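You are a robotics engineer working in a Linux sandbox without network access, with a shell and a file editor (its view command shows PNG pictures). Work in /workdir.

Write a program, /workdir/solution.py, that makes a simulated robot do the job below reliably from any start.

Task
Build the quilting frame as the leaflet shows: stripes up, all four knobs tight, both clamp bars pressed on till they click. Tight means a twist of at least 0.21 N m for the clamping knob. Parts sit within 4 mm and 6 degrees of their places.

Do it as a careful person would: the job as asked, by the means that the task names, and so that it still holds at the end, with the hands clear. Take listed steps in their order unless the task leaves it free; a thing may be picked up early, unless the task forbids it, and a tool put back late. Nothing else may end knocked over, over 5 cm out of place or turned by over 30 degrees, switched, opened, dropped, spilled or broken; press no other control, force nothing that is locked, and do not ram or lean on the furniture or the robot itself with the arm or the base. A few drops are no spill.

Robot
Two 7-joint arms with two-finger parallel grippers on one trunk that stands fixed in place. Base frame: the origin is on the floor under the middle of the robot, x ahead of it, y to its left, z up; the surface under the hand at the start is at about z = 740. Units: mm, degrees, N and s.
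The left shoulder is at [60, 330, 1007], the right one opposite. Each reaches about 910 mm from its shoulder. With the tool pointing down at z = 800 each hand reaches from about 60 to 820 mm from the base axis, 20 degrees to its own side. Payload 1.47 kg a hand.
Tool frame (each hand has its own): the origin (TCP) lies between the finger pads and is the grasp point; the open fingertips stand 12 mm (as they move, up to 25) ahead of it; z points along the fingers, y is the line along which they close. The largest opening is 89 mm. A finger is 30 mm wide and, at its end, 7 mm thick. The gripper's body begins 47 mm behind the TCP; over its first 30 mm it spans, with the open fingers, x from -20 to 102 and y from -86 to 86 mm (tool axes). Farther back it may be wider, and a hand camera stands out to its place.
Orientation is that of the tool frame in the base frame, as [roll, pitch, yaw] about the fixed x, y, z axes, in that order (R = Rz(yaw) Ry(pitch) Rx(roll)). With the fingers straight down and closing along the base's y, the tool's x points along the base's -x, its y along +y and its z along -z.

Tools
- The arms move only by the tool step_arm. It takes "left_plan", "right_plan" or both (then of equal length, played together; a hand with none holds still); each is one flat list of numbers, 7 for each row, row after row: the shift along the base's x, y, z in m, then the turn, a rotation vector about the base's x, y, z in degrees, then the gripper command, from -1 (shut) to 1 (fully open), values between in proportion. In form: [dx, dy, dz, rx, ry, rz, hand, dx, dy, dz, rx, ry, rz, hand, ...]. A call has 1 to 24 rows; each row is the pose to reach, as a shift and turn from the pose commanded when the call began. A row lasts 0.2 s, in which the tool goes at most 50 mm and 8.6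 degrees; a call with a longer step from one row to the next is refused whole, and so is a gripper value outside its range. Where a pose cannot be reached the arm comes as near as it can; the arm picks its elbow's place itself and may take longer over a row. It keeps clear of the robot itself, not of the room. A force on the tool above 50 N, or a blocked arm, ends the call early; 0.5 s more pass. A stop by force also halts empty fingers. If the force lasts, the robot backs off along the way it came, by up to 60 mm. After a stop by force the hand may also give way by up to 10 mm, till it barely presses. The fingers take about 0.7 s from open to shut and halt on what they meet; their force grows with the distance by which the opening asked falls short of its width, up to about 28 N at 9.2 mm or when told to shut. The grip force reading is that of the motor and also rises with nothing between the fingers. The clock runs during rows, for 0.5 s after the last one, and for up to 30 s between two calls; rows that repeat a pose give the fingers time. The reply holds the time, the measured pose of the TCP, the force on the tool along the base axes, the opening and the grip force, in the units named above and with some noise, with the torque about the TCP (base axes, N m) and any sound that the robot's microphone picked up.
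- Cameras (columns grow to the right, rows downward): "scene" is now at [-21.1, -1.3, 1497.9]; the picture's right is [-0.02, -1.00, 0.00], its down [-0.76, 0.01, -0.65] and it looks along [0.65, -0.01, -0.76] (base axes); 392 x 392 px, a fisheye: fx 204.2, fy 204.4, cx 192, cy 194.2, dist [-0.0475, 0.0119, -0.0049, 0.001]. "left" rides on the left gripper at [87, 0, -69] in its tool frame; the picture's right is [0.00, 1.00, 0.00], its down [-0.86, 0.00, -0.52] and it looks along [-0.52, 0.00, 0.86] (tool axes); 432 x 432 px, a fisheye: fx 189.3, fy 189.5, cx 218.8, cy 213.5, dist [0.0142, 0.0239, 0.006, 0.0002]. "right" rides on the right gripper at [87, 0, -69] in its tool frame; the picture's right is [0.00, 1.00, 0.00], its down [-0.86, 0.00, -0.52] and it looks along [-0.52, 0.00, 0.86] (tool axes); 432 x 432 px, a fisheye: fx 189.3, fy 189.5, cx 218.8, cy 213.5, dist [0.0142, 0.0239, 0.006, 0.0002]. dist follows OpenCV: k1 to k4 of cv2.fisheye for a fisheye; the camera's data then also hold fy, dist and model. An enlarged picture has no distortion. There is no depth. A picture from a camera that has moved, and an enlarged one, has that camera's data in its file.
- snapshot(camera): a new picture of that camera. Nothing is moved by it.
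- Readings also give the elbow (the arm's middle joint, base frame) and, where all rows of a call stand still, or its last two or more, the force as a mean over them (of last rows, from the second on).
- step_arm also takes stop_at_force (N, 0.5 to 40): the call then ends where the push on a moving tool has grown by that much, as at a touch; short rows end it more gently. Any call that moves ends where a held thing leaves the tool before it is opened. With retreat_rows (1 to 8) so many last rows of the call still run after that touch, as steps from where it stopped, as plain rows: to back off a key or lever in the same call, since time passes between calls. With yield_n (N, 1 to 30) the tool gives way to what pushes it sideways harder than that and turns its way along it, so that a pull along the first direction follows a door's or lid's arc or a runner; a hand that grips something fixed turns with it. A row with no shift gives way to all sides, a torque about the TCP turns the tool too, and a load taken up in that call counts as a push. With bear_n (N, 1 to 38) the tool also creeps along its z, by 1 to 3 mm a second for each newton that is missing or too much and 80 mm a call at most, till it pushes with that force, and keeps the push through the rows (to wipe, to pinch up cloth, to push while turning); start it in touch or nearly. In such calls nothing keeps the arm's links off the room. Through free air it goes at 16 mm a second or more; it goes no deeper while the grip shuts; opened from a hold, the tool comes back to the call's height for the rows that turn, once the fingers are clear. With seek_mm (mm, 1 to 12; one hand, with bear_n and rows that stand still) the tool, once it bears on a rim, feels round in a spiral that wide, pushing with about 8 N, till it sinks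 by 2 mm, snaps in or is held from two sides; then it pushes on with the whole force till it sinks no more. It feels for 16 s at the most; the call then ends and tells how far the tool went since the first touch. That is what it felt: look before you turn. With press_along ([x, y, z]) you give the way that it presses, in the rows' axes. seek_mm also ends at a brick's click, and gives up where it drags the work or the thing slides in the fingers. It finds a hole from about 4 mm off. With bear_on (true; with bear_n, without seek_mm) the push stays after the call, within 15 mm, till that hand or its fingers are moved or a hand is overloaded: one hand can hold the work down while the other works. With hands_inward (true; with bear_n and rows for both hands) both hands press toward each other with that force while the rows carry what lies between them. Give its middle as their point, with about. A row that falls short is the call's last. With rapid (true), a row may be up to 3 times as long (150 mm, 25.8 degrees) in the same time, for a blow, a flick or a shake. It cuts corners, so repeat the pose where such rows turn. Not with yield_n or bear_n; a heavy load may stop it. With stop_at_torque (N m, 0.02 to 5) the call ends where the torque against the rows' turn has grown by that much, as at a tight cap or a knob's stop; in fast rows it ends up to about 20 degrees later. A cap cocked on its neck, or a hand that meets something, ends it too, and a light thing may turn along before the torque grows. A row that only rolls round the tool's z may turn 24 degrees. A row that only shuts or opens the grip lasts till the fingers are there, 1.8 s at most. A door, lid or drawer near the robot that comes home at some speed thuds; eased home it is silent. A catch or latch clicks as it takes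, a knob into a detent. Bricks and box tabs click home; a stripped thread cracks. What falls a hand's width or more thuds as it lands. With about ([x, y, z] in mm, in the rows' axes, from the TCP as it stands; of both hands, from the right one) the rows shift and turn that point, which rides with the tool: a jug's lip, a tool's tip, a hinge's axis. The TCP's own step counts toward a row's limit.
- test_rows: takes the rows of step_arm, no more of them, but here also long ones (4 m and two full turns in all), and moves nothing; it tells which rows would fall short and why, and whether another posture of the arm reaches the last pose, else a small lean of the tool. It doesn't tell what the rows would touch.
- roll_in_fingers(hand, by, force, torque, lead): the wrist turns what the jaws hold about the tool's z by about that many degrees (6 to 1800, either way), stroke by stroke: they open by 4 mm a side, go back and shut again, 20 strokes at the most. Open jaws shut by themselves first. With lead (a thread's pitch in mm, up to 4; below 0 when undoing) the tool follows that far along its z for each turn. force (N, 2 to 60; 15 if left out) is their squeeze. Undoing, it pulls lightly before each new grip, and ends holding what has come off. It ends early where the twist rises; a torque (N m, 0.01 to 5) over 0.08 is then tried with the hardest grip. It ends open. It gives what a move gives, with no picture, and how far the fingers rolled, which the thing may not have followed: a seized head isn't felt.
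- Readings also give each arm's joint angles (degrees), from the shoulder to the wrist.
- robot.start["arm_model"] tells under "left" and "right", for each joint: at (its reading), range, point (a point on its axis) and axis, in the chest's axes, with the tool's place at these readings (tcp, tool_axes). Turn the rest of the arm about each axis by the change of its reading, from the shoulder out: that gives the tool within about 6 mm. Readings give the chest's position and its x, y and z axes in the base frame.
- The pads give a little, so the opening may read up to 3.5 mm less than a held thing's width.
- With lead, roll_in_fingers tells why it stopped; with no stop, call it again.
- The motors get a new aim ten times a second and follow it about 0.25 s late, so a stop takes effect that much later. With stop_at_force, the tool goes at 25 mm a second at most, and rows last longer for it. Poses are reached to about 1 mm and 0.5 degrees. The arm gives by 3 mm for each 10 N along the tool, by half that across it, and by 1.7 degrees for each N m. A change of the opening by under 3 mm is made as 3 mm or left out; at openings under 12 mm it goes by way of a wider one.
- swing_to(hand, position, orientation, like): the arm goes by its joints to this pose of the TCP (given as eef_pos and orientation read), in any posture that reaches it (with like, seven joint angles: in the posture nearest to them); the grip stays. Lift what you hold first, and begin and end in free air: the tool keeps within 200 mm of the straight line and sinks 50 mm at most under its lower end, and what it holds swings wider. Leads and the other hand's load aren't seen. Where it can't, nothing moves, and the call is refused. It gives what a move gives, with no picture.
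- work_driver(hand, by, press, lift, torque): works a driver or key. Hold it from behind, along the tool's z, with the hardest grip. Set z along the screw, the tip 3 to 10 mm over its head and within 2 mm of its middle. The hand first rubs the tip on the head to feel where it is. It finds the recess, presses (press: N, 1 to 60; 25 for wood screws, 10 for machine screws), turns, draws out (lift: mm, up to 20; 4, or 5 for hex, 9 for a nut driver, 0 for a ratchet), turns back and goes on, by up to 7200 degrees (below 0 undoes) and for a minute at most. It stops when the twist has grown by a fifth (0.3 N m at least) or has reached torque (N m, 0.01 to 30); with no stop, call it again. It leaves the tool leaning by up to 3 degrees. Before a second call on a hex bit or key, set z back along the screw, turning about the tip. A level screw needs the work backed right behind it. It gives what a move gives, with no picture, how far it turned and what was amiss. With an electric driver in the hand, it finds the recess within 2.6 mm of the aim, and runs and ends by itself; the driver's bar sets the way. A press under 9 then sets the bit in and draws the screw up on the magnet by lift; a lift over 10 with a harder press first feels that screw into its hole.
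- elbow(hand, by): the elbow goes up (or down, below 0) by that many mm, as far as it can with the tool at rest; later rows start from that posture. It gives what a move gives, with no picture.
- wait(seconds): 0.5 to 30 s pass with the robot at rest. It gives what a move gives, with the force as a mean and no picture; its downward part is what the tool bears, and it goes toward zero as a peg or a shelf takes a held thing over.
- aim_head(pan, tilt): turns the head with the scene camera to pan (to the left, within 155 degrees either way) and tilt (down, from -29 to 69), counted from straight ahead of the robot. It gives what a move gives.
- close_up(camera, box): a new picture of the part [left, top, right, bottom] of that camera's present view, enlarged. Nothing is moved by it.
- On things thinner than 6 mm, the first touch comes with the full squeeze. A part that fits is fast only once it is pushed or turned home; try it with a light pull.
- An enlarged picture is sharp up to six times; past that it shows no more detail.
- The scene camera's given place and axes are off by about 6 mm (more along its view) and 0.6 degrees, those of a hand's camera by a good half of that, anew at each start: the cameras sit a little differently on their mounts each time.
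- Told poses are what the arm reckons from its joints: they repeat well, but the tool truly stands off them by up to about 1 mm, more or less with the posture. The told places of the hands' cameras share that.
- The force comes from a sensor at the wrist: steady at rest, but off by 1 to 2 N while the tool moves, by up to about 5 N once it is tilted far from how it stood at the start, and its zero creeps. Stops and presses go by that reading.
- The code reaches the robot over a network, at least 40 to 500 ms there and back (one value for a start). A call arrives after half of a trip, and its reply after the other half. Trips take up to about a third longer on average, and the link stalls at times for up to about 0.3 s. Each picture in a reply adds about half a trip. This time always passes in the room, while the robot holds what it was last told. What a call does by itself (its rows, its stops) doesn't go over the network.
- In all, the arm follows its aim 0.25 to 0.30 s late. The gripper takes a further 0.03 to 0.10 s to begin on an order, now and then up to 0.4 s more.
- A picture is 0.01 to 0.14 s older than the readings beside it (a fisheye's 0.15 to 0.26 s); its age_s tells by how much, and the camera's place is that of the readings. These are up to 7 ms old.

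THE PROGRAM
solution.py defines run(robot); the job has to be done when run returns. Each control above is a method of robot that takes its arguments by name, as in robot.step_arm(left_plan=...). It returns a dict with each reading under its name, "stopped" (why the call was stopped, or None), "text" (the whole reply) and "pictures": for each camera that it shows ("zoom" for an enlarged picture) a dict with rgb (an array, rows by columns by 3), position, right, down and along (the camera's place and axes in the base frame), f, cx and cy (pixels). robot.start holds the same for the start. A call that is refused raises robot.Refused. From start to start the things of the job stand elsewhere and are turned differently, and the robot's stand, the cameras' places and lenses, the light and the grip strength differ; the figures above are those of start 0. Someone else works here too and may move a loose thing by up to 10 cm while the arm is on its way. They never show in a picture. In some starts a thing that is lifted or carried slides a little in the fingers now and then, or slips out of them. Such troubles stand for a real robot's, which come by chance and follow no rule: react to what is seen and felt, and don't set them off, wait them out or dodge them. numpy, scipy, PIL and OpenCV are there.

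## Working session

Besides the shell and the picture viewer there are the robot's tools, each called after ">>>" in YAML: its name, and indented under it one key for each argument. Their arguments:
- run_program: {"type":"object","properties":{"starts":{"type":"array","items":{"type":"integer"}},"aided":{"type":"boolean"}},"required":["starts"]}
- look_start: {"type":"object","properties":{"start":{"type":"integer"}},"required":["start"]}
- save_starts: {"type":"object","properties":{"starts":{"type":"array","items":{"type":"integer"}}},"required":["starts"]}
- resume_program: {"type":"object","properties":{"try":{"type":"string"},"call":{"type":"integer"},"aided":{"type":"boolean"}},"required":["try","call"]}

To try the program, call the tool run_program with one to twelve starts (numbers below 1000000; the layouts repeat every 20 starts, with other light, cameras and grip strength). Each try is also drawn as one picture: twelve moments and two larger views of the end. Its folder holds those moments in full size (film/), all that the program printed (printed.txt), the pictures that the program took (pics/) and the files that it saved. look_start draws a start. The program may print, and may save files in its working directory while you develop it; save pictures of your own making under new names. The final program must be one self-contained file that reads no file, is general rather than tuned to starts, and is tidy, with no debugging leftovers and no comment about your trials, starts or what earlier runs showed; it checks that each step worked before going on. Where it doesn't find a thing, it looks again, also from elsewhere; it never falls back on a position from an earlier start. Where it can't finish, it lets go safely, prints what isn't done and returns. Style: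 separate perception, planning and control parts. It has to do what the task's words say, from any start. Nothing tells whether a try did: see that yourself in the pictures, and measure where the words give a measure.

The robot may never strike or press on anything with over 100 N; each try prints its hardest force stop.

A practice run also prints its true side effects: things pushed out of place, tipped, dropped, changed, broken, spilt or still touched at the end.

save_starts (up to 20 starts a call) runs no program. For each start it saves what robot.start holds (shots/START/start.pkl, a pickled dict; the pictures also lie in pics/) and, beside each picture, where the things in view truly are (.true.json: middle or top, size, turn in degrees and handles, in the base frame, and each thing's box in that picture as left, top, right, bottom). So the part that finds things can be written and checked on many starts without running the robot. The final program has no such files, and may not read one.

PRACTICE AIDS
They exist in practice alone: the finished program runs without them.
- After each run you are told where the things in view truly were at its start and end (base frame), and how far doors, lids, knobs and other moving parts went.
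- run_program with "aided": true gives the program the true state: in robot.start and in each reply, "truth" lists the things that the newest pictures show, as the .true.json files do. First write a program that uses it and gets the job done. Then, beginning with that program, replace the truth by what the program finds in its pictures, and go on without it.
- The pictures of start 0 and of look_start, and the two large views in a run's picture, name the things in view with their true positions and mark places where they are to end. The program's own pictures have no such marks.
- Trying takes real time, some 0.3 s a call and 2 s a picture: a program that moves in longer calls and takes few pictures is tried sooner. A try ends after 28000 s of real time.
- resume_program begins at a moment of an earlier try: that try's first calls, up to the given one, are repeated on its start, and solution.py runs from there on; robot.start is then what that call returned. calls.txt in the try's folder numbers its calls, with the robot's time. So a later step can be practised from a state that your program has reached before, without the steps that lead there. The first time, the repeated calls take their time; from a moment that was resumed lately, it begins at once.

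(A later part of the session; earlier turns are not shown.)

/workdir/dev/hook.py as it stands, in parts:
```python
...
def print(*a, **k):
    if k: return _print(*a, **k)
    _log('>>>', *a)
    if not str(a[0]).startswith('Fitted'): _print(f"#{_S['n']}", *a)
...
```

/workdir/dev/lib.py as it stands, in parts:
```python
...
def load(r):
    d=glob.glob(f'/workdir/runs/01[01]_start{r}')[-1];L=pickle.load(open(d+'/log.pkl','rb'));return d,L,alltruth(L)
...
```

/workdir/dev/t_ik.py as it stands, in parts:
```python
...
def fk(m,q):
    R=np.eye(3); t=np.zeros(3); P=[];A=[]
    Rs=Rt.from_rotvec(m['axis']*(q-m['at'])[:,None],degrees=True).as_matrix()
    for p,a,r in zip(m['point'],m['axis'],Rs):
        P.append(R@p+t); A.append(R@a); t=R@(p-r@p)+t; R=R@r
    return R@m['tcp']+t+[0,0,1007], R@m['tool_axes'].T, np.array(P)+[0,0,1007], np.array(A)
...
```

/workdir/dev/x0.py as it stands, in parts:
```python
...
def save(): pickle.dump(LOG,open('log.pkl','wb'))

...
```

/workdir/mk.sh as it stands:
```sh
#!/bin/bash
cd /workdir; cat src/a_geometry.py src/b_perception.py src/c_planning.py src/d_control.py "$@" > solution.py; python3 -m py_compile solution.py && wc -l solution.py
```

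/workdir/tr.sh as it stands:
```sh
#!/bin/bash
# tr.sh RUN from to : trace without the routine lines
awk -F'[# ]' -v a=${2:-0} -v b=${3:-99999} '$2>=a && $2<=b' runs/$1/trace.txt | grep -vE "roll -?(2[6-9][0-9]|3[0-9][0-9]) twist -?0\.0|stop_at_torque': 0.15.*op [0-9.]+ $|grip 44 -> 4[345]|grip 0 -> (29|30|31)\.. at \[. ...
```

```bash
cd /workdir && cat > dev/t_wall.py <<'E'
import pickle, numpy as np, glob, re
src=open('dev/t_ik.py').read().split('data=[]')[0]; exec(src)
np.set_printoptions(precision=0, suppress=True, linewidth=200)
for f in sorted(glob.glob('runs/01[56]_*/replies.pkl')):
    R=pickle.load(open(f,'rb')); m={k:np.array(v,float) for k,v in R[0][2]['arm_model']['right'].items()}
    b=[t for t in R[0][2]['truth'] if t['name']=='frame base'][0]
    yaw=np.radians(b['turn']+90 if 'turn' in b else b['turned']+90); n=np.array([-np.sin(yaw),np.cos(yaw),0]); c=np.array(b['centre'])
    out=[]
    for i,(nm,kw,r) in enumerate(R):
        if isinstance(r,dict) and 'right_eef_pos' in r:
            p,Rr,P,A=fk(m,np.array(r['right_joint angles']))
            d=A[4]*np.sign((P[4]-P[3])@A[4]); corner=P[4]-d*((P[4]-P[3])@d)
            pts=np.array([P[3],corner,P[3]+60*A[3],P[3]-60*A[3],corner+60*A[3],corner-60*A[3],P[4]])
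            out.append(('blocked' in (r.get('stopped') or ''),i,(pts-c)@n+600))
    for bl,i,d in out:
        if bl: print(f[5:17],'BLOCKED',i,d)
    free=[o for o in out if not o[0] and not any(x[0] and 0<o[1]-x[1]<7 for x in out)]
    o=min(free,key=lambda o:o[2][1]); print(f[5:17],'   free',o[1],o[2])
E
python3 -c "
import pickle;print([t for t in pickle.load(open('/workdir/runs/016_start4/replies.pkl','rb'))[0][2]['truth']][0])"; python3 dev/t_wall.py
```

```text
{'name': 'frame base', 'centre': [412.0, -54.0, 759.0], 'size': [280.0, 190.0, 22.0], 'yaw': -90.0, 'tilt': 0, 'foot_top_z': [748.0, 770.0]}Traceback (most recent call last):
  File "/workdir/dev/t_wall.py", line 7, in <module>
    yaw=np.radians(b['turn']+90 if 'turn' in b else b['turned']+90); n=np.array([-np.sin(yaw),np.cos(yaw),0]); c=np.array(b['centre'])
                                                    ~^^^^^^^^^^
KeyError: 'turned'
```

```bash
cd /workdir && sed -i "s/b\['turn'\]+90 if 'turn' in b else b\['turned'\]+90/b['yaw']+90/" dev/t_wall.py && OMP_NUM_THREADS=1 python3 dev/t_wall.py
```

```text
015_start0/r    free 193 [219. 158. 256. 182. 195. 121. 173.]
015_start3/r    free 645 [155. 124. 210. 100. 179.  69. 154.]
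016_start13/    free 38 [179. 120. 208. 150. 149.  91. 272.]
016_start14/ BLOCKED 7 [153. 111. 202. 104. 160.  62. 168.]
016_start14/ BLOCKED 122 [148. 105. 196. 100. 153.  56. 176.]
016_start14/    free 14 [153. 110. 202. 104. 160.  61. 167.]
016_start17/ BLOCKED 106 [120.  64. 160.  80. 104.  24. 129.]
016_start17/    free 7 [152. 101. 197. 107. 146.  56. 123.]
016_start18/    free 178 [156. 128. 212. 100. 184.  72. 130.]
016_start19/    free 428 [165. 104. 202. 129. 140.  68. 125.]
016_start4/r BLOCKED 550 [137.  95. 183.  90. 142.  48. 209.]
016_start4/r    free 112 [195. 155. 246. 143. 206. 104. 134.]
016_start5/r BLOCKED 7 [116.  72. 160.  72. 117.  28. 199.]
016_start5/r BLOCKED 13 [128.  86. 174.  81. 132.  39. 198.]
016_start5/r BLOCKED 19 [122.  77. 167.  76. 123.  31. 182.]
016_start5/r BLOCKED 25 [133.  90. 180.  85. 138.  43. 186.]
016_start5/r BLOCKED 31 [143. 101. 192.  94. 150.  52. 166.]
016_start5/r BLOCKED 672 [125.  85. 171.  80. 131.  39. 215.]
016_start5/r    free 0 [126.  98. 160.  92. 132.  64. 353.]
016_start7/r BLOCKED 7 [109.  64. 155.  62. 110.  18. 155.]
016_start7/r    free 14 [109.  64. 155.  62. 110.  18. 155.]
016_start8/r    free 72 [176. 140. 229. 123. 194.  87. 133.]
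016_start9/r    free 682 [ 91.  29. 117.  64.  56.   3. 172.]
```

```bash
cd /workdir && ./tr.sh 016_start8 625 760 170 | grep -vE "roll 4 |rise|support take"
```

```text
#627 t986 feel4 [598.7, 93.7, 892.0] F [0.6, -0.5, 0.7] T [0.09, 0.07, 0.01] op 30.4 STOP7 FORCE
#628 t986 fit_held 0.93 moved [-0.1 -0.1 -0. ] [-0. -0.2 0. ] knob at [598. 93.2 869.4] tilt 0.1 err [-1. 0.2 0.4] tt 1 
#629 t992 tq0.2 [597.7, 93.1, 891.2] F [0.2, 1.1, 0.7] T [0.25, 0.09, 0.03] op 30.4 
#629 t992 roll 175 twist 0.03 j7 -149.5 
#629 t992 insert True (0, 0) 
#630 t993 grip 48 -> 48.3 at [597.7 92.2 891.2] lean 1 j7 -149.3 
#664 t1074 tq0.15 [599.2, 93.3, 883.1] F [0.8, -0.3, 0.4] T [0.12, 0.05, -0.14] op 30.8 STOP10 the torque grew by the amount asked
#664 t1074 roll 302 twist -0.14 j7 -22.4 
#672 t1082 fit_frame 0.95 moved [-0.3 1.5 -0.2] base at [526.5 -21.2 759. ] tilt 0.0 err [-1.5 1.8 0. ] tt 0 
#672 t1082 sits True knob [ 72. 115.] score 0.95 
#672 t1082 confirm >>> Fitted knob 
#676 t1087 fit_frame 0.84 moved [ 2. -1.1 0.4] base at [528.5 -22.3 759. ] tilt 0.0 err [0.5 0.7 0. ] tt 0 
#676 t1087 sits True knob [ -72. -115.] score 0.92 
#676 t1087 sits True knob [-72. 115.] score 0.90 
#676 t1087 sits True knob [ 72. -115.] score 0.92 
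#676 t1087 sits True knob [ 72. 115.] score 0.93 
#676 t1087 inspect done 
#676 t1087 next_task ===== right clamp bar [ 456.6 -469.2 747.7] -> [72. 0.] 
#684 t1102 pin_down 0.84 clamp bar at [ 457.1 -470.7 743.2] tilt 1.8 err [ 1.1 -0.7 -6.8] tt 180 
#684 t1102 fit_resting clamp bar at [ 457.1 -470.7 743.2] tilt 1.6 err [ 1.1 -0.7 -6.8] tt 180 
#689 t1106 fit_resting clamp bar at [ 456.7 -470.8 743.2] tilt 1.1 err [ 0.7 -0.8 -6.8] tt 180 
#690 t1110 feel4 [457.1, -470.8, 767.6] F [0.2, -0.5, -0.7] T [0.07, 0.05, 0.0] op 38.0 
#691 t1111 grip 0 -> 20.1 at [ 457.3 -470.8 767.9] lean 1 j7 -9.8 
#694 t1113 fit_held 1.00 moved [-0.1 0.3 0.1] [0.1 0.1 0.2] clamp bar at [ 456.1 -471.5 772.7] tilt 1.4 err [ 0.1 -0.5 -6.3] tt 180 
#695 t1113 choose_release cost 1 lean 0 slot True at [600.2 -20.8 879.9] open 38 
#699 t1121 fit_frame 0.94 moved [ 0.5 -1.8 -0. ] base at [529. -24.1 759. ] tilt 0.0 err [ 1. -1.1 0. ] tt 0 
#699 t1121 support sight_seat 0.96
#701 t1121 fit_held 1.00 moved [-1.6 0.9 0. ] [ 0.1 -0.3 -0. ] clamp bar at [551.7 -24. 884.8] tilt 0.2 err [ 0.7 -1. -7.2] tt 179 
#704 t1129 feel4 [600.1, -21.1, 880.9] F [-0.1, 0.7, 1.9] T [0.08, -0.02, -0.01] op 20.1 
#706 t1129 fit_held 0.99 moved [0.1 0.1 0.1] [ 0.1 0.2 -0. ] clamp bar at [601.5 -23.2 856. ] tilt 0.3 err [ 0.5 -0.2 -7. ] tt 179 
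#706 t1129 insert True (0, 0) 
#707 t1131 grip 38 -> 38.0 at [599.9 -21.3 879.2] lean 0 j7 -61.1 
#711 t1137 feel4 [601.5, -23.2, 888.8] F [0.0, -0.3, -0.4] T [0.02, 0.04, 0.02] op 0.0 STOP8 FORCE
#712 t1140 {'bear_n': 36} [605.1, -21.9, 888.4] F [-8.8, -6.6, 35.1] T [-0.28, 0.25, 0.01] op 0.0 
#717 t1147 feel4 [601.1, -73.5, 896.9] F [-0.2, -0.5, -0.6] T [0.06, -0.03, 0.01] op 0.0 STOP4 FORCE
#718 t1150 {'bear_n': 36} [605.6, -72.0, 896.4] F [-10.3, -6.1, 36.3] T [-0.12, 0.3, 0.05] op 0.0 
#723 t1158 feel4 [597.1, 25.2, 896.8] F [-0.3, -0.3, -0.4] T [0.03, -0.06, 0.01] op 0.0 STOP3 FORCE
#724 t1161 {'bear_n': 36} [600.0, 27.1, 896.5] F [-9.1, -7.2, 36.0] T [-0.13, 0.3, 0.02] op 0.0 
#725 t1162 >>> Setback: the clamp bar does not click.
#730 t1169 fit_frame 0.78 moved [0.3 1. 0. ] base at [529.3 -23.1 759. ] tilt 0.0 err [ 0.3 -0.1 0. ] tt 0 
#730 t1169 sits True knob [ -72. -115.] score 0.94 
#730 t1169 sits True knob [-72. 115.] score 0.91 
#730 t1169 sits True knob [ 72. -115.] score 0.91 
#730 t1169 sits True knob [ 72. 115.] score 0.92 
#730 t1169 inspect done 
#730 t1169 next_task ===== right clamp bar [601.5 -23.2 860. ] -> [72. 0.] 
#736 t1179 pin_down 0.89 clamp bar at [594.6 -25.7 862.9] tilt 178.6 err [ 0.6 0.3 -0.1] tt 180 
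#736 t1179 fit_resting clamp bar at [594.6 -25.7 862.9] tilt 178.5 err [ 0.6 0.3 -0.1] tt 180 
#737 t1179 test: right hand would fall short: row 12, 13, 14, 15 (row 12: joint 7 at its end (1 is at the shoulder); short by 2.0 mm and 29.0 degrees; another posture of 
#738 t1179 test: right hand would fall short: row 11, 12, 13, 14, 15, 16 (row 11: joint 7 at its end (1 is at the shoulder); short by 0.0 mm and 30.0 degrees; another pos
#743 t1184 fit_resting clamp bar at [594.6 -25.8 862.9] tilt 178.6 err [ 0.6 0.2 -0.1] tt 180 
#744 t1188 feel4 [594.3, -32.0, 880.5] F [-0.3, -0.2, -1.2] T [0.08, -0.02, 0.01] op 38.0 
#745 t1190 grip 0 -> 20.1 at [594.3 -32. 880.6] lean 15 j7 -72.3 
#748 t1191 fit_held 0.92 moved [-0.6 1. -0.1] [ 0. -0. -0.3] clamp bar at [595.9 -26.4 893.4] tilt 178.5 err [ 0.9 -0.4 0.4] tt 180 
#749 t1191 choose_release cost 157 lean 52 slot False at [523.4 0.9 880.7] open 38 
#754 t1200 fit_held 0.92 moved [ 1.3 -0.5 -0.1] [-0.1 -0.2 -0. ] clamp bar at [530. 17.1 882.6] tilt 130.2 err [-0. 2.1 -3.4] tt 129 
#755 t1204 feel2.5 [523.1, 1.6, 878.2] F [0.1, -0.2, -1.6] T [0.17, 0.01, 0.03] op 20.1 
#756 t1206 grip 38 -> 38.0 at [523.2 1.6 878.4] lean 51 j7 -47.1 
#757 t1207 next_task ===== right clamp bar [529.8 17.6 864.1] -> [72. 0.] 
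```

```bash
cd /workdir && cat > brief.sh <<'E'
#!/bin/bash
./tr.sh $1 $2 $3 ${4:-150} | grep -vE "roll 4 |rise|support take|support sight|fit_resting|sits True|fit_frame 0.[89]|test:|swing|inspect done"
E
chmod +x brief.sh; ./brief.sh 016_start19 330 1335 | grep -E "next_task|choose_release|pin_down|>>>|insert|search" | awk 'NR<=45 || NR>150' | head -80
```

```text
#330 t436 next_task ===== right knob [264. -83.3 750.2] -> [-72. 115.] 
#344 t462 pin_down 0.91 knob at [262.7 -82.8 756.7] tilt 36.9 err [-2.3 -0.8 3.7] tt 37 
#353 t474 choose_release cost 0 lean 7 slot True at [399.3 -14.4 883.6] open 48 
#363 t490 insert False (0, 0) 
#364 t490 choose_release cost 0 lean 8 slot True at [399.2 -13.8 883.9] open 48 
#370 t493 insert False (0, 0) 
#371 t493 choose_release cost 0 lean 8 slot True at [399. -13.6 884. ] open 48 
#377 t496 insert False (1.2, 0) 
#378 t496 choose_release cost 0 lean 8 slot True at [399. -13.8 884. ] open 48 
#384 t504 search base 0.36@[ 483.4 -167.8 759. ] 
#385 t504 insert False (-1.2, 0) 
#386 t504 choose_release cost 0 lean 9 slot True at [398.5 -13.5 884. ] open 48 
#392 t510 insert False (0, 1) 
#393 t510 choose_release cost 0 lean 9 slot True at [398.6 -14. 884.1] open 48 
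#400 t520 search base 0.37@[ 488.2 -177. 758.8] 
#401 t520 insert False (0, -1) 
#402 t520 choose_release cost 0 lean 9 slot True at [397.1 -14.7 883.8] open 48 
#409 t529 insert False (2.4, 0) 
#410 t529 choose_release cost 0 lean 9 slot True at [398.9 -14.3 884.2] open 48 
#417 t541 search base 0.35@[ 469.4 -165.8 759.1] 
#418 t541 insert False (-2.4, 0) 
#419 t541 choose_release cost 22 lean 9 slot False at [328.5 74.8 780.4] open 48 
#425 t552 next_task ===== left knob [ 262.2 -213.5 753.5] -> [ 72. 115.] 
#434 t568 pin_down 0.90 knob at [ 263.3 -211.6 755.5] tilt 35.8 err [-0.7 0.4 3.5] tt 33 
#453 t581 choose_release cost 22 lean 21 slot False at [ 299.2 -195.9 778.8] open 48 
#459 t593 next_task ===== right knob [ 300.7 -203.2 757.4] -> [ -72. -115.] 
#469 t608 pin_down 0.90 knob at [ 299.6 -205.6 756.6] tilt 3.6 err [-1.4 -0.6 0.6] tt 0 
#478 t620 choose_release cost 0 lean 1 slot True at [ 401.5 -243.4 884. ] open 49 
#484 t629 search base 0.32@[ 468.1 -161.8 759. ] 
#485 t629 insert False (0, 0) 
#486 t629 choose_release cost 0 lean 1 slot True at [ 402.8 -243.4 884. ] open 49 
#492 t638 search base 0.37@[ 502. -197.6 759. ] 
#493 t638 insert False (0, 0) 
#494 t638 choose_release cost 0 lean 1 slot True at [ 402.6 -243.2 884. ] open 49 
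#500 t648 search base 0.36@[ 501.7 -136. 758.9] 
#501 t648 insert False (1.2, 0) 
#502 t648 choose_release cost 0 lean 2 slot True at [ 401.8 -243.4 883.9] open 49 
#508 t658 search base 0.33@[ 472.9 -153.8 759.1] 
#509 t658 insert False (-1.2, 0) 
#510 t658 choose_release cost 0 lean 1 slot True at [ 402.1 -242.8 883.9] open 49 
#516 t668 search base 0.34@[ 490.5 -184.4 759. ] 
#517 t668 insert False (0, 1) 
#518 t668 choose_release cost 0 lean 1 slot True at [ 401.6 -243.2 883.9] open 49 
#525 t681 search base 0.35@[ 470. -156.7 759.1] 
#526 t681 insert False (0, -1) 
#919 t1139 insert False (0, 0) 
#920 t1139 choose_release cost 0 lean 1 slot True at [404. -42.2 883.7] open 49 
#927 t1149 search base 0.39@[ 486.2 -168.7 759. ] 
#928 t1149 insert False (1.2, 0) 
#929 t1149 choose_release cost 0 lean 1 slot True at [402.1 -43.1 883.7] open 49 
#936 t1163 search base 0.37@[ 470.4 -149.7 759. ] 
#937 t1163 insert False (-1.2, 0) 
#938 t1163 choose_release cost 0 lean 2 slot True at [402.6 -42.2 883.6] open 49 
#944 t1170 insert False (0, 1) 
#945 t1170 choose_release cost 0 lean 2 slot True at [404.2 -42.5 883.7] open 49 
#951 t1178 search base 0.37@[ 484.3 -159.6 758.9] 
#952 t1178 insert False (0, -1) 
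#953 t1178 choose_release cost 0 lean 2 slot True at [402.8 -42. 883.6] open 49 
#959 t1183 insert False (2.4, 0) 
#960 t1183 choose_release cost 0 lean 2 slot True at [403.7 -42.1 883.6] open 49 
#966 t1186 insert False (-2.4, 0) 
#967 t1186 choose_release cost 21 lean 2 slot False at [300.8 -4.7 780.1] open 49 
#973 t1199 next_task ===== right knob [301.1 -3.7 756.8] -> [-72. 115.] 
#979 t1204 pin_down 0.90 knob at [301.4 -2.8 758.8] tilt 2.7 err [-1.6 -0.8 2.8] tt 0 
#988 t1216 choose_release cost 0 lean 0 slot True at [402. -42.4 884.5] open 49 
#995 t1228 search base 0.38@[ 469.4 -147.4 759.1] 
#996 t1228 insert False (0, 0) 
#997 t1228 choose_release cost 0 lean 1 slot True at [401.8 -42.8 884.5] open 49 
#1004 t1243 search base 0.38@[ 470.1 -150.4 758.9] 
#1005 t1243 insert False (0, 0) 
#1006 t1243 choose_release cost 0 lean 1 slot True at [402.3 -43.3 884.4] open 49 
#1013 t1258 search base 0.37@[ 462.9 -166. 758.8] 
#1014 t1258 insert False (1.2, 0) 
#1015 t1258 choose_release cost 0 lean 1 slot True at [402. -43.5 884.4] open 49 
#1022 t1272 search base 0.36@[ 468.6 -155.4 759. ] 
#1023 t1272 insert False (-1.2, 0) 
#1024 t1272 choose_release cost 0 lean 2 slot True at [402.7 -41.9 884.4] open 49 
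#1030 t1282 search base 0.39@[ 458.6 -163.3 758.9] 
#1031 t1282 insert False (0, 1) 
#1032 t1282 choose_release cost 0 lean 2 slot True at [404.5 -42. 884.4] open 49 
```

```bash
cd /workdir && ./tr.sh 016_start19 300 384 150 | grep -vE "rise|support take|fit_resting|test:|swing|inspect done|pin_down|choose_rel" | head -60
```

```text
#305 t409 feel4 [428.0, 182.3, 774.9] F [0.1, -0.3, 0.8] T [0.05, 0.0, 0.0] op 44.0 
#306 t410 grip 0 -> 26.0 at [428. 182.3 775. ] lean 0 j7 38.7 
#309 t412 fit_held 0.98 moved [-0.5 -0.2 -0.4] [ 0. -0.1 0. ] long rail at [427.9 182.7 784.6] tilt 0.2 err [-0.1 0.7 0.6] tt 0 
#314 t418 fit_frame 0.87 moved [1.8 1.5 0. ] base at [ 473.4 -127.6 759. ] tilt 0.0 err [0.4 0.4 0. ] tt 0 
#314 t418 support sight_seat 0.63
#316 t418 fit_held 0.98 moved [-0.1 0.3 0.1] [ 0. 0.2 -0. ] long rail at [ 349.3 -129.7 891.1] tilt 0.3 err [0.3 0.3 1.1] tt 0 
#319 t424 feel4 [401.9, -128.8, 884.4] F [-0.3, -1.1, -0.5] T [0.16, -0.06, 0.0] op 26.0 
#321 t424 fit_held 0.97 moved [-0. 0. 0.] [0. 0. 0.] long rail at [ 401.6 -128. 864.2] tilt 0.3 err [0.6 1. 1.2] tt 0 
#322 t428 feel6 [402.1, -129.2, 867.9] F [-1.1, 0.6, 3.3] T [0.1, -0.11, 0.0] op 26.0 
#322 t428 insert True (0, 0) 
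#326 t431 fit_frame 0.85 moved [ 0.3 -0.2 -0.2] base at [ 473.7 -127.7 759. ] tilt 0.0 err [0.7 0.3 0. ] tt 0 
#326 t431 sits True long rail [-72. 0.] score 0.97 
#326 t431 confirm >>> Fitted long rail 
#330 t436 fit_frame 0.84 moved [-0. -0.5 0. ] base at [ 473.7 -128.2 759. ] tilt 0.0 err [ 0.7 -0.2 0. ] tt 0 
#330 t436 sits True long rail [-72. 0.] score 0.90 
#330 t436 sits True long rail [72. 0.] score 0.97 
#330 t436 next_task ===== right knob [264. -83.3 750.2] -> [-72. 115.] 
#349 t471 feel4 [252.5, -83.1, 773.7] F [0.2, 0.5, 0.0] T [-0.09, 0.02, -0.04] op 47.3 
#350 t472 grip 0 -> 30.0 at [252.5 -83.1 773.7] lean 30 j7 133.2 
#352 t474 fit_held 0.94 moved [-0. 0.7 0. ] [-0.1 0.5 0. ] knob at [261.9 -83.5 786.1] tilt 37.1 err [-3.1 -0.5 3.1] tt 37 
#357 t483 fit_frame 0.85 moved [-0.5 -0.3 0.4] base at [ 473.2 -128.5 759. ] tilt 0.0 err [ 0.2 -0.5 0. ] tt 0 
#357 t483 support sight_seat 0.84
#358 t483 fit_held 0.95 moved [ 1.6 -0.8 0.1] [-0.1 0.1 0. ] knob at [411. -63.6 893.4] tilt 0.0 err [-2. -0.6 1.4] tt 1 
#361 t488 feel4 [399.5, -13.9, 893.5] F [0.1, 0.3, 0.9] T [-0.22, -0.03, -0.01] op 30.0 STOP8 FORCE
#362 t488 fit_held 0.95 moved [ 0.1 -0.3 0. ] [-0. 0.6 -0. ] knob at [400.6 -14. 871.1] tilt 0.6 err [-2.4 -1. 2.1] tt 1 
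#363 t490 insert False (0, 0) 
#367 t493 fit_frame 0.17 moved [84.4 -1.1 -0.7] base at [ 557.7 -129.1 759. ] tilt 0.0 err [75.7 27.9 0. ] tt 0 
#369 t493 sight_seat False 
#370 t493 fit_held 0.96 moved [-0.1 -0.2 0. ] [-0. 0.2 -0. ] knob at [409.2 -61.2 894.1] tilt 0.6 err [-1.8 -1.2 2.1] tt 1 
#370 t493 insert False (0, 0) 
#374 t496 fit_frame 0.01 moved [-23.7 -1. 1.9] base at [ 449.5 -129.6 759. ] tilt 0.0 err [-32.5 27.4 0. ] tt 0 
#376 t496 sight_seat False 
#377 t496 fit_held 0.95 moved [0.1 0.2 0.1] [-0. 0.3 0. ] knob at [409.2 -61.6 893.2] tilt 1.0 err [-1.8 -0.6 2.2] tt 1 
#377 t496 insert False (1.2, 0) 
#381 t500 fit_frame 0.08 moved [54.2 -4.5 0. ] base at [ 527.4 -132.7 759. ] tilt 0.0 err [45.4 24.3 0. ] tt 0 
#384 t504 search base 0.36@[ 483.4 -167.8 759. ] 
#384 t504 sight_seat False 
```

View /workdir/runs/016_start19/film.png

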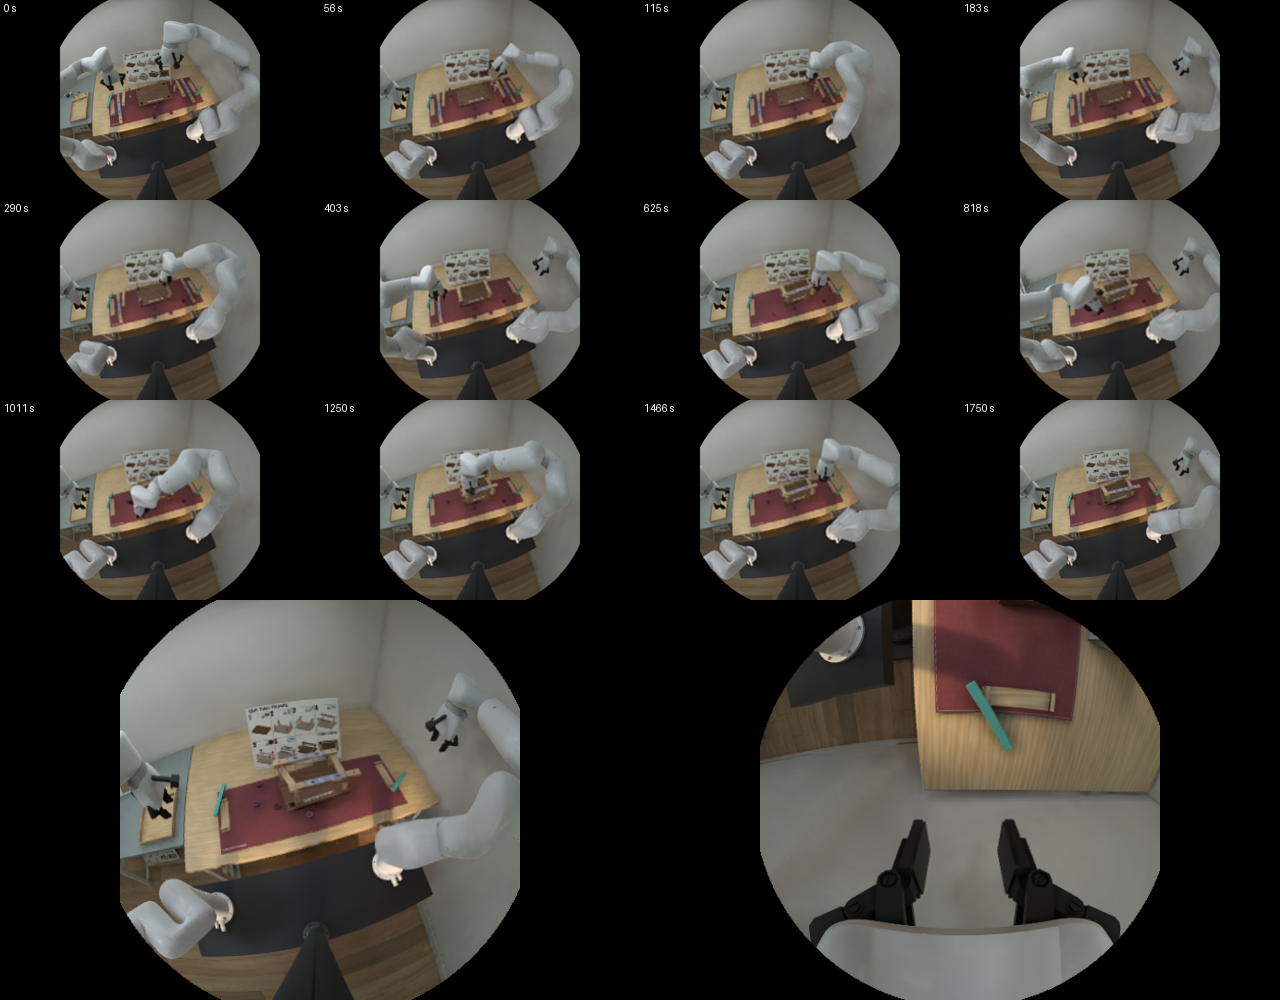

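```bash
cd /workdir && python3 - <<'E'
import pickle, numpy as np, glob
from PIL import Image
R=pickle.load(open('runs/016_start19/replies.pkl','rb'))
for i in range(359,368):
    n,kw,r=R[i]
    print(i,n,*( [r['right_eef_pos'],r['right_orientation'],r['right_ft_force'],r['right_wrist_torque'],r['right_opening'],[l for l in r['text'].split('\n') if 'heard' in l]] if 'right_eef_pos' in r else []), [(t['name'][:9],t['centre'],t['tilt']) for t in r.get('truth',[]) if t['centre'][2]>800 and t['centre'][1]>-90 and t['centre'][0]<450] if n=='close_up' else '')
fs=[glob.glob(f'runs/016_start19/pics/{i}_*.png')[0] for i in (357,362,367,370)]
W=Image.new('RGB',(1600,400))
for k,f in enumerate(fs): W.paste(Image.open(f).resize((400,400)),(k*400,0))
W.save('m0.png')
E
```

```text
359 test_rows 
360 step_arm [399.4, -14.1, 899.4] [-179.9, 7.2, -167.9] [0.4, 0.7, 0.4] [-0.13, 0.06, 0.0] 30.0 [] 
361 step_arm [399.5, -13.9, 893.5] [-179.8, 7.2, -167.9] [0.1, 0.3, 0.9] [-0.22, -0.03, -0.01] 30.0 [] 
362 close_up [('frame leg', [402.0, -13.0, 809.0], 1), ('clamping ', [403.0, -13.0, 869.0], 1)]
363 step_arm [399.1, -13.5, 909.5] [-180.0, 7.2, -167.8] [0.4, 0.9, -1.1] [-0.13, 0.04, -0.01] 30.0 [] 
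364 test_rows 
365 test_rows 
366 step_arm [407.9, -61.0, 916.6] [179.9, 7.5, -167.8] [-2.6, 4.4, -0.7] [0.01, 0.1, 0.0] 30.0 [] 
367 close_up [('frame leg', [410.0, -59.0, 832.0], 1), ('clamping ', [411.0, -60.0, 892.0], 1)]Traceback (most recent call last):
  File "<stdin>", line 7, in <module>
IndexError: list index out of range
```

View /workdir/m0.png

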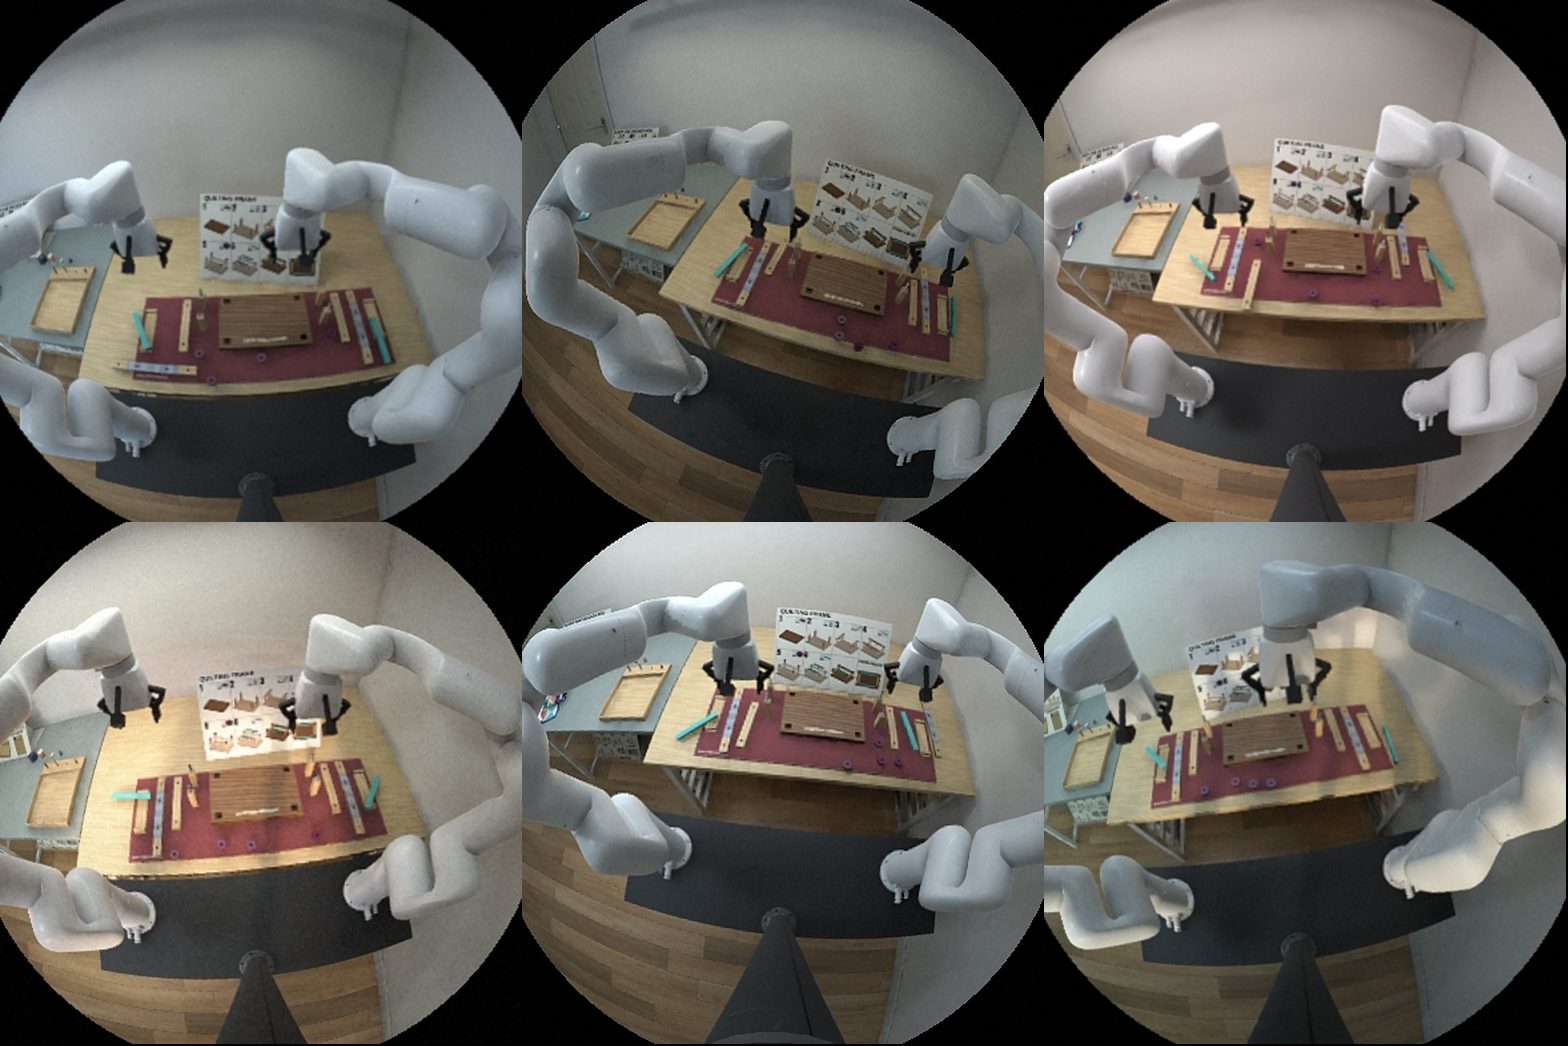

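```bash
cd /workdir && ls runs/016_start19/pics | sed -n '100,104p'; sed -n '358,364p' runs/016_start19/calls.txt | cut -c1-140; cat > dev/e11.py <<'E'

def run(robot):
    np.set_printoptions(precision=2, suppress=True, linewidth=200)
    s = dict(robot.start)
    def step(dz, n=2, **k):
        rows = np.array([[0,0,dz/1000*min((i+1)/max(n-2,1),1),0,0,0,-1] for i in range(n)])
        r = robot.step_arm(right_plan=rows.ravel().tolist(), **k); return r
    def show(tag):
        out = []
        for sec in (0.5, 1, 1, 2, 2):
            r = robot.wait(seconds=sec); out.append(r['right_ft_force'][2])
        t = robot.close_up(camera='right', box=[150,150,290,290]).get('truth', [])
        print(tag, r['right_eef_pos'], out, r['right_ft_force'], [(x['name'][:9], x['centre'][2]) for x in t if x['centre'][2] > 800 and x['centre'][1] > -90 and x['centre'][0] < 450])
    show('hover')
    step(4, 4); show('up4'); step(-4, 4); show('back')
    step(-10, 8, stop_at_force=4); show('touch')
    step(3, 4); show('lift3'); step(3, 4); show('lift6'); step(3, 4); show('lift9')
    step(-12, 8, stop_at_force=4); show('touch')
    step(6, 5); show('lift6')
    step(-9, 8, stop_at_force=4); show('touch')
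E
./mk.sh dev/e11.py
```

```text
1076_zoom.png
1079_right.json
1079_right.png
107_zoom.json
107_zoom.png
358 483.8 s close_up
359 484.2 s test_rows
360 486.3 s step_arm
361 488.5 s step_arm
362 488.6 s close_up
363 490.4 s step_arm
364 490.6 s test_rows
1916 solution.py
```

>>> resume_program:
  try: "016_start19"
  call: 360
  aided: true

```text
start 19: the program ran to its end; ended at 604 s after 69 calls; force stops 0; side effects: frame knob0 is still touched; picture: runs/018_start19/film.png
truly, at the start (base frame, mm): frame base middle [473.0, -128.0, 759.0], turned -90.0 degrees; frame leg middle [533.0, 62.0, 802.0], turned -90.0 degrees; frame leg middle [533.0, -318.0, 802.0], turned -90.0 degrees; frame leg middle [458.0, 62.0, 802.0], turned -90.0 degrees; frame leg middle [458.0, -318.0, 802.0], turned -90.0 degrees; short rail middle [527.0, 131.0, 754.0], turned -8.0 degrees; striped long rail middle [428.0, 182.0, 754.0], turned 0.0 degrees; short rail middle [468.0, -378.0, 754.0], turned 0.0 degrees; striped long rail middle [428.0, -438.0, 754.0], turned 0.0 degrees; clamping knob middle [265.0, -82.0, 753.0], turned 144.0 degrees; clamping knob middle [326.0, -350.0, 756.0], turned 118.0 degrees; clamping knob middle [264.0, -212.0, 752.0], turned -58.0 degrees; clamping knob middle [341.0, -104.0, 756.0], turned -44.0 degrees; clamp bar middle [522.0, 262.0, 764.0], turned -18.0 degrees; clamp bar middle [388.0, -547.0, 759.0], turned 123.0 degrees; bar rest middle [448.0, 247.0, 755.0], turned -90.0 degrees
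truly, at the end (base frame, mm): frame base middle [473.0, -128.0, 759.0], turned -90.0 degrees; frame leg middle [545.0, -13.0, 808.0], turned -90.0 degrees; frame leg middle [545.0, -243.0, 808.0], turned -90.0 degrees; frame leg middle [402.0, -13.0, 809.0], turned -90.0 degrees; frame leg middle [401.0, -243.0, 808.0], turned -90.0 degrees; short rail middle [474.0, -13.0, 835.0], turned -1.0 degrees; striped long rail middle [402.0, -127.0, 847.0], turned -90.0 degrees; short rail middle [474.0, -242.0, 835.0], turned 0.0 degrees; striped long rail middle [545.0, -128.0, 847.0], turned 90.0 degrees; clamping knob middle [403.0, -13.0, 869.0], turned -18.0 degrees; clamping knob middle [326.0, -350.0, 756.0], turned 118.0 degrees; clamping knob middle [264.0, -212.0, 752.0], turned -58.0 degrees; clamping knob middle [341.0, -104.0, 756.0], turned -44.0 degrees; clamp bar middle [522.0, 262.0, 764.0], turned -18.0 degrees; clamp bar middle [388.0, -547.0, 759.0], turned 123.0 degrees; red project board middle [428.0, -128.0, 744.0], turned -90.0 degrees
hover [399.5, -14.0, 899.7] [0.1, 0.3, 0.2, 0.0, 0.4] [0.5, 0.9, 0.4] [('frame leg', 808.0), ('clamping ', 875.0)]
up4 [398.6, -14.0, 904.0] [0.0, 0.1, -0.1, -0.1, 0.1] [0.3, 1.0, 0.1] [('frame leg', 808.0), ('clamping ', 880.0)]
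back [399.1, -14.0, 900.2] [0.2, 0.3, 0.2, 0.4, 0.2] [0.4, 0.7, 0.2] [('frame leg', 808.0), ('clamping ', 876.0)]
touch [399.3, -13.6, 893.6] [1.1, 0.7, 0.9, 1.0, 0.8] [0.2, 0.7, 0.8] [('frame leg', 809.0), ('clamping ', 869.0)]
lift3 [399.6, -13.9, 896.1] [-0.7, -0.9, -0.9, -0.7, -0.8] [0.4, 0.7, -0.8] [('frame leg', 811.0), ('clamping ', 872.0)]
lift6 [399.5, -14.2, 899.5] [-0.8, -0.9, -1.1, -0.8, -1.0] [0.5, 0.9, -1.0] [('frame leg', 815.0), ('clamping ', 875.0)]
lift9 [399.5, -14.3, 902.3] [-0.9, -0.9, -0.9, -1.1, -0.9] [0.6, 1.0, -0.9] [('frame leg', 817.0), ('clamping ', 878.0)]
touch [400.0, -13.6, 893.5] [0.5, 0.8, 0.9, 0.9, 0.5] [0.5, 1.3, 0.5] [('frame leg', 809.0), ('clamping ', 869.0)]
lift6 [399.8, -14.1, 899.2] [-1.1, -1.0, -1.0, -1.1, -1.0] [0.5, 0.9, -1.0] [('frame leg', 814.0), ('clamping ', 875.0)]
touch [400.1, -13.8, 893.3] [0.5, 0.6, 0.2, 0.7, 0.4] [0.4, 0.8, 0.4] [('frame leg', 809.0), ('clamping ', 869.0)]
```

```bash
cd /workdir; ls; ls src dev runs; wc -l src/*.py; cat mk.sh; cat tr.sh brief.sh
```

```text
__pycache__
brief.sh
dev
m0.png
m1.png
mk.sh
pics
runs
shots
solution.py
src
start0
tr.sh
truths.py
dev:
cal.pkl
cal.py
col.py
e1.py
e10.py
e11.py
e2.py
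e3.py
e4.py
e5.py
e6.py
e7.py
e8.py
e9.py
env.py
g0.py
geo.py
hook.py
lib.py
mont.py
only_legs.py
t1.py
t_cal.py
t_dim.py
t_dim2.py
t_dim3.py
t_hand.py
t_ik.py
t_pin.py
t_plan.py
t_search.py
t_survey.py
t_wall.py
util.py
x0.py

runs:
002_start0
003_start0
004_start0
005_start0
006_start0
007_start0
008_start0
009_start0
010_start3
010_start8
011_start20
011_start25
011_start26
011_start27
011_start29
011_start33
011_start34
011_start35
011_start36
011_start37
011_start38
011_start39
012_start0
013_start0
013_start3
014_start0
014_start3
014_start5
014_start7
014_start8
014_start9
015_start0
015_start3
016_start13
016_start14
016_start17
016_start18
016_start19
016_start4
016_start5
016_start7
016_start8
016_start9
017_start5
018_start19

src:
a_geometry.py
b_perception.py
c_planning.py
d_control.py
  296 src/a_geometry.py
  497 src/b_perception.py
  438 src/c_planning.py
  665 src/d_control.py
 1896 total
#!/bin/bash
cd /workdir; cat src/a_geometry.py src/b_perception.py src/c_planning.py src/d_control.py "$@" > solution.py; python3 -m py_compile solution.py && wc -l solution.py
#!/bin/bash
# tr.sh RUN from to : trace without the routine lines
awk -F'[# ]' -v a=${2:-0} -v b=${3:-99999} '$2>=a && $2<=b' runs/$1/trace.txt | grep -vE "roll -?(2[6-9][0-9]|3[0-9][0-9]) twist -?0\.0|stop_at_torque': 0.15.*op [0-9.]+ $|grip 44 -> 4[345]|grip 0 -> (29|30|31)\.. at \[.* 88[2-5]\.|sight_seat \[" | sed -E "s/truetilt/tt/; s/stopped in row ([0-9]+) \((left|right) hand\): /STOP\1 /; s/; the commanded pose.*//; s/\{'stop_at_force': ([0-9.]+)\}/feel\1/; s/\{'stop_at_torque': ([0-9.]+)\}/tq\1/; s/ +/ /g" | cut -c1-${4:-170}
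#!/bin/bash
./tr.sh $1 $2 $3 ${4:-150} | grep -vE "roll 4 |rise|support take|support sight|fit_resting|sits True|fit_frame 0.[89]|test:|swing|inspect done"
```

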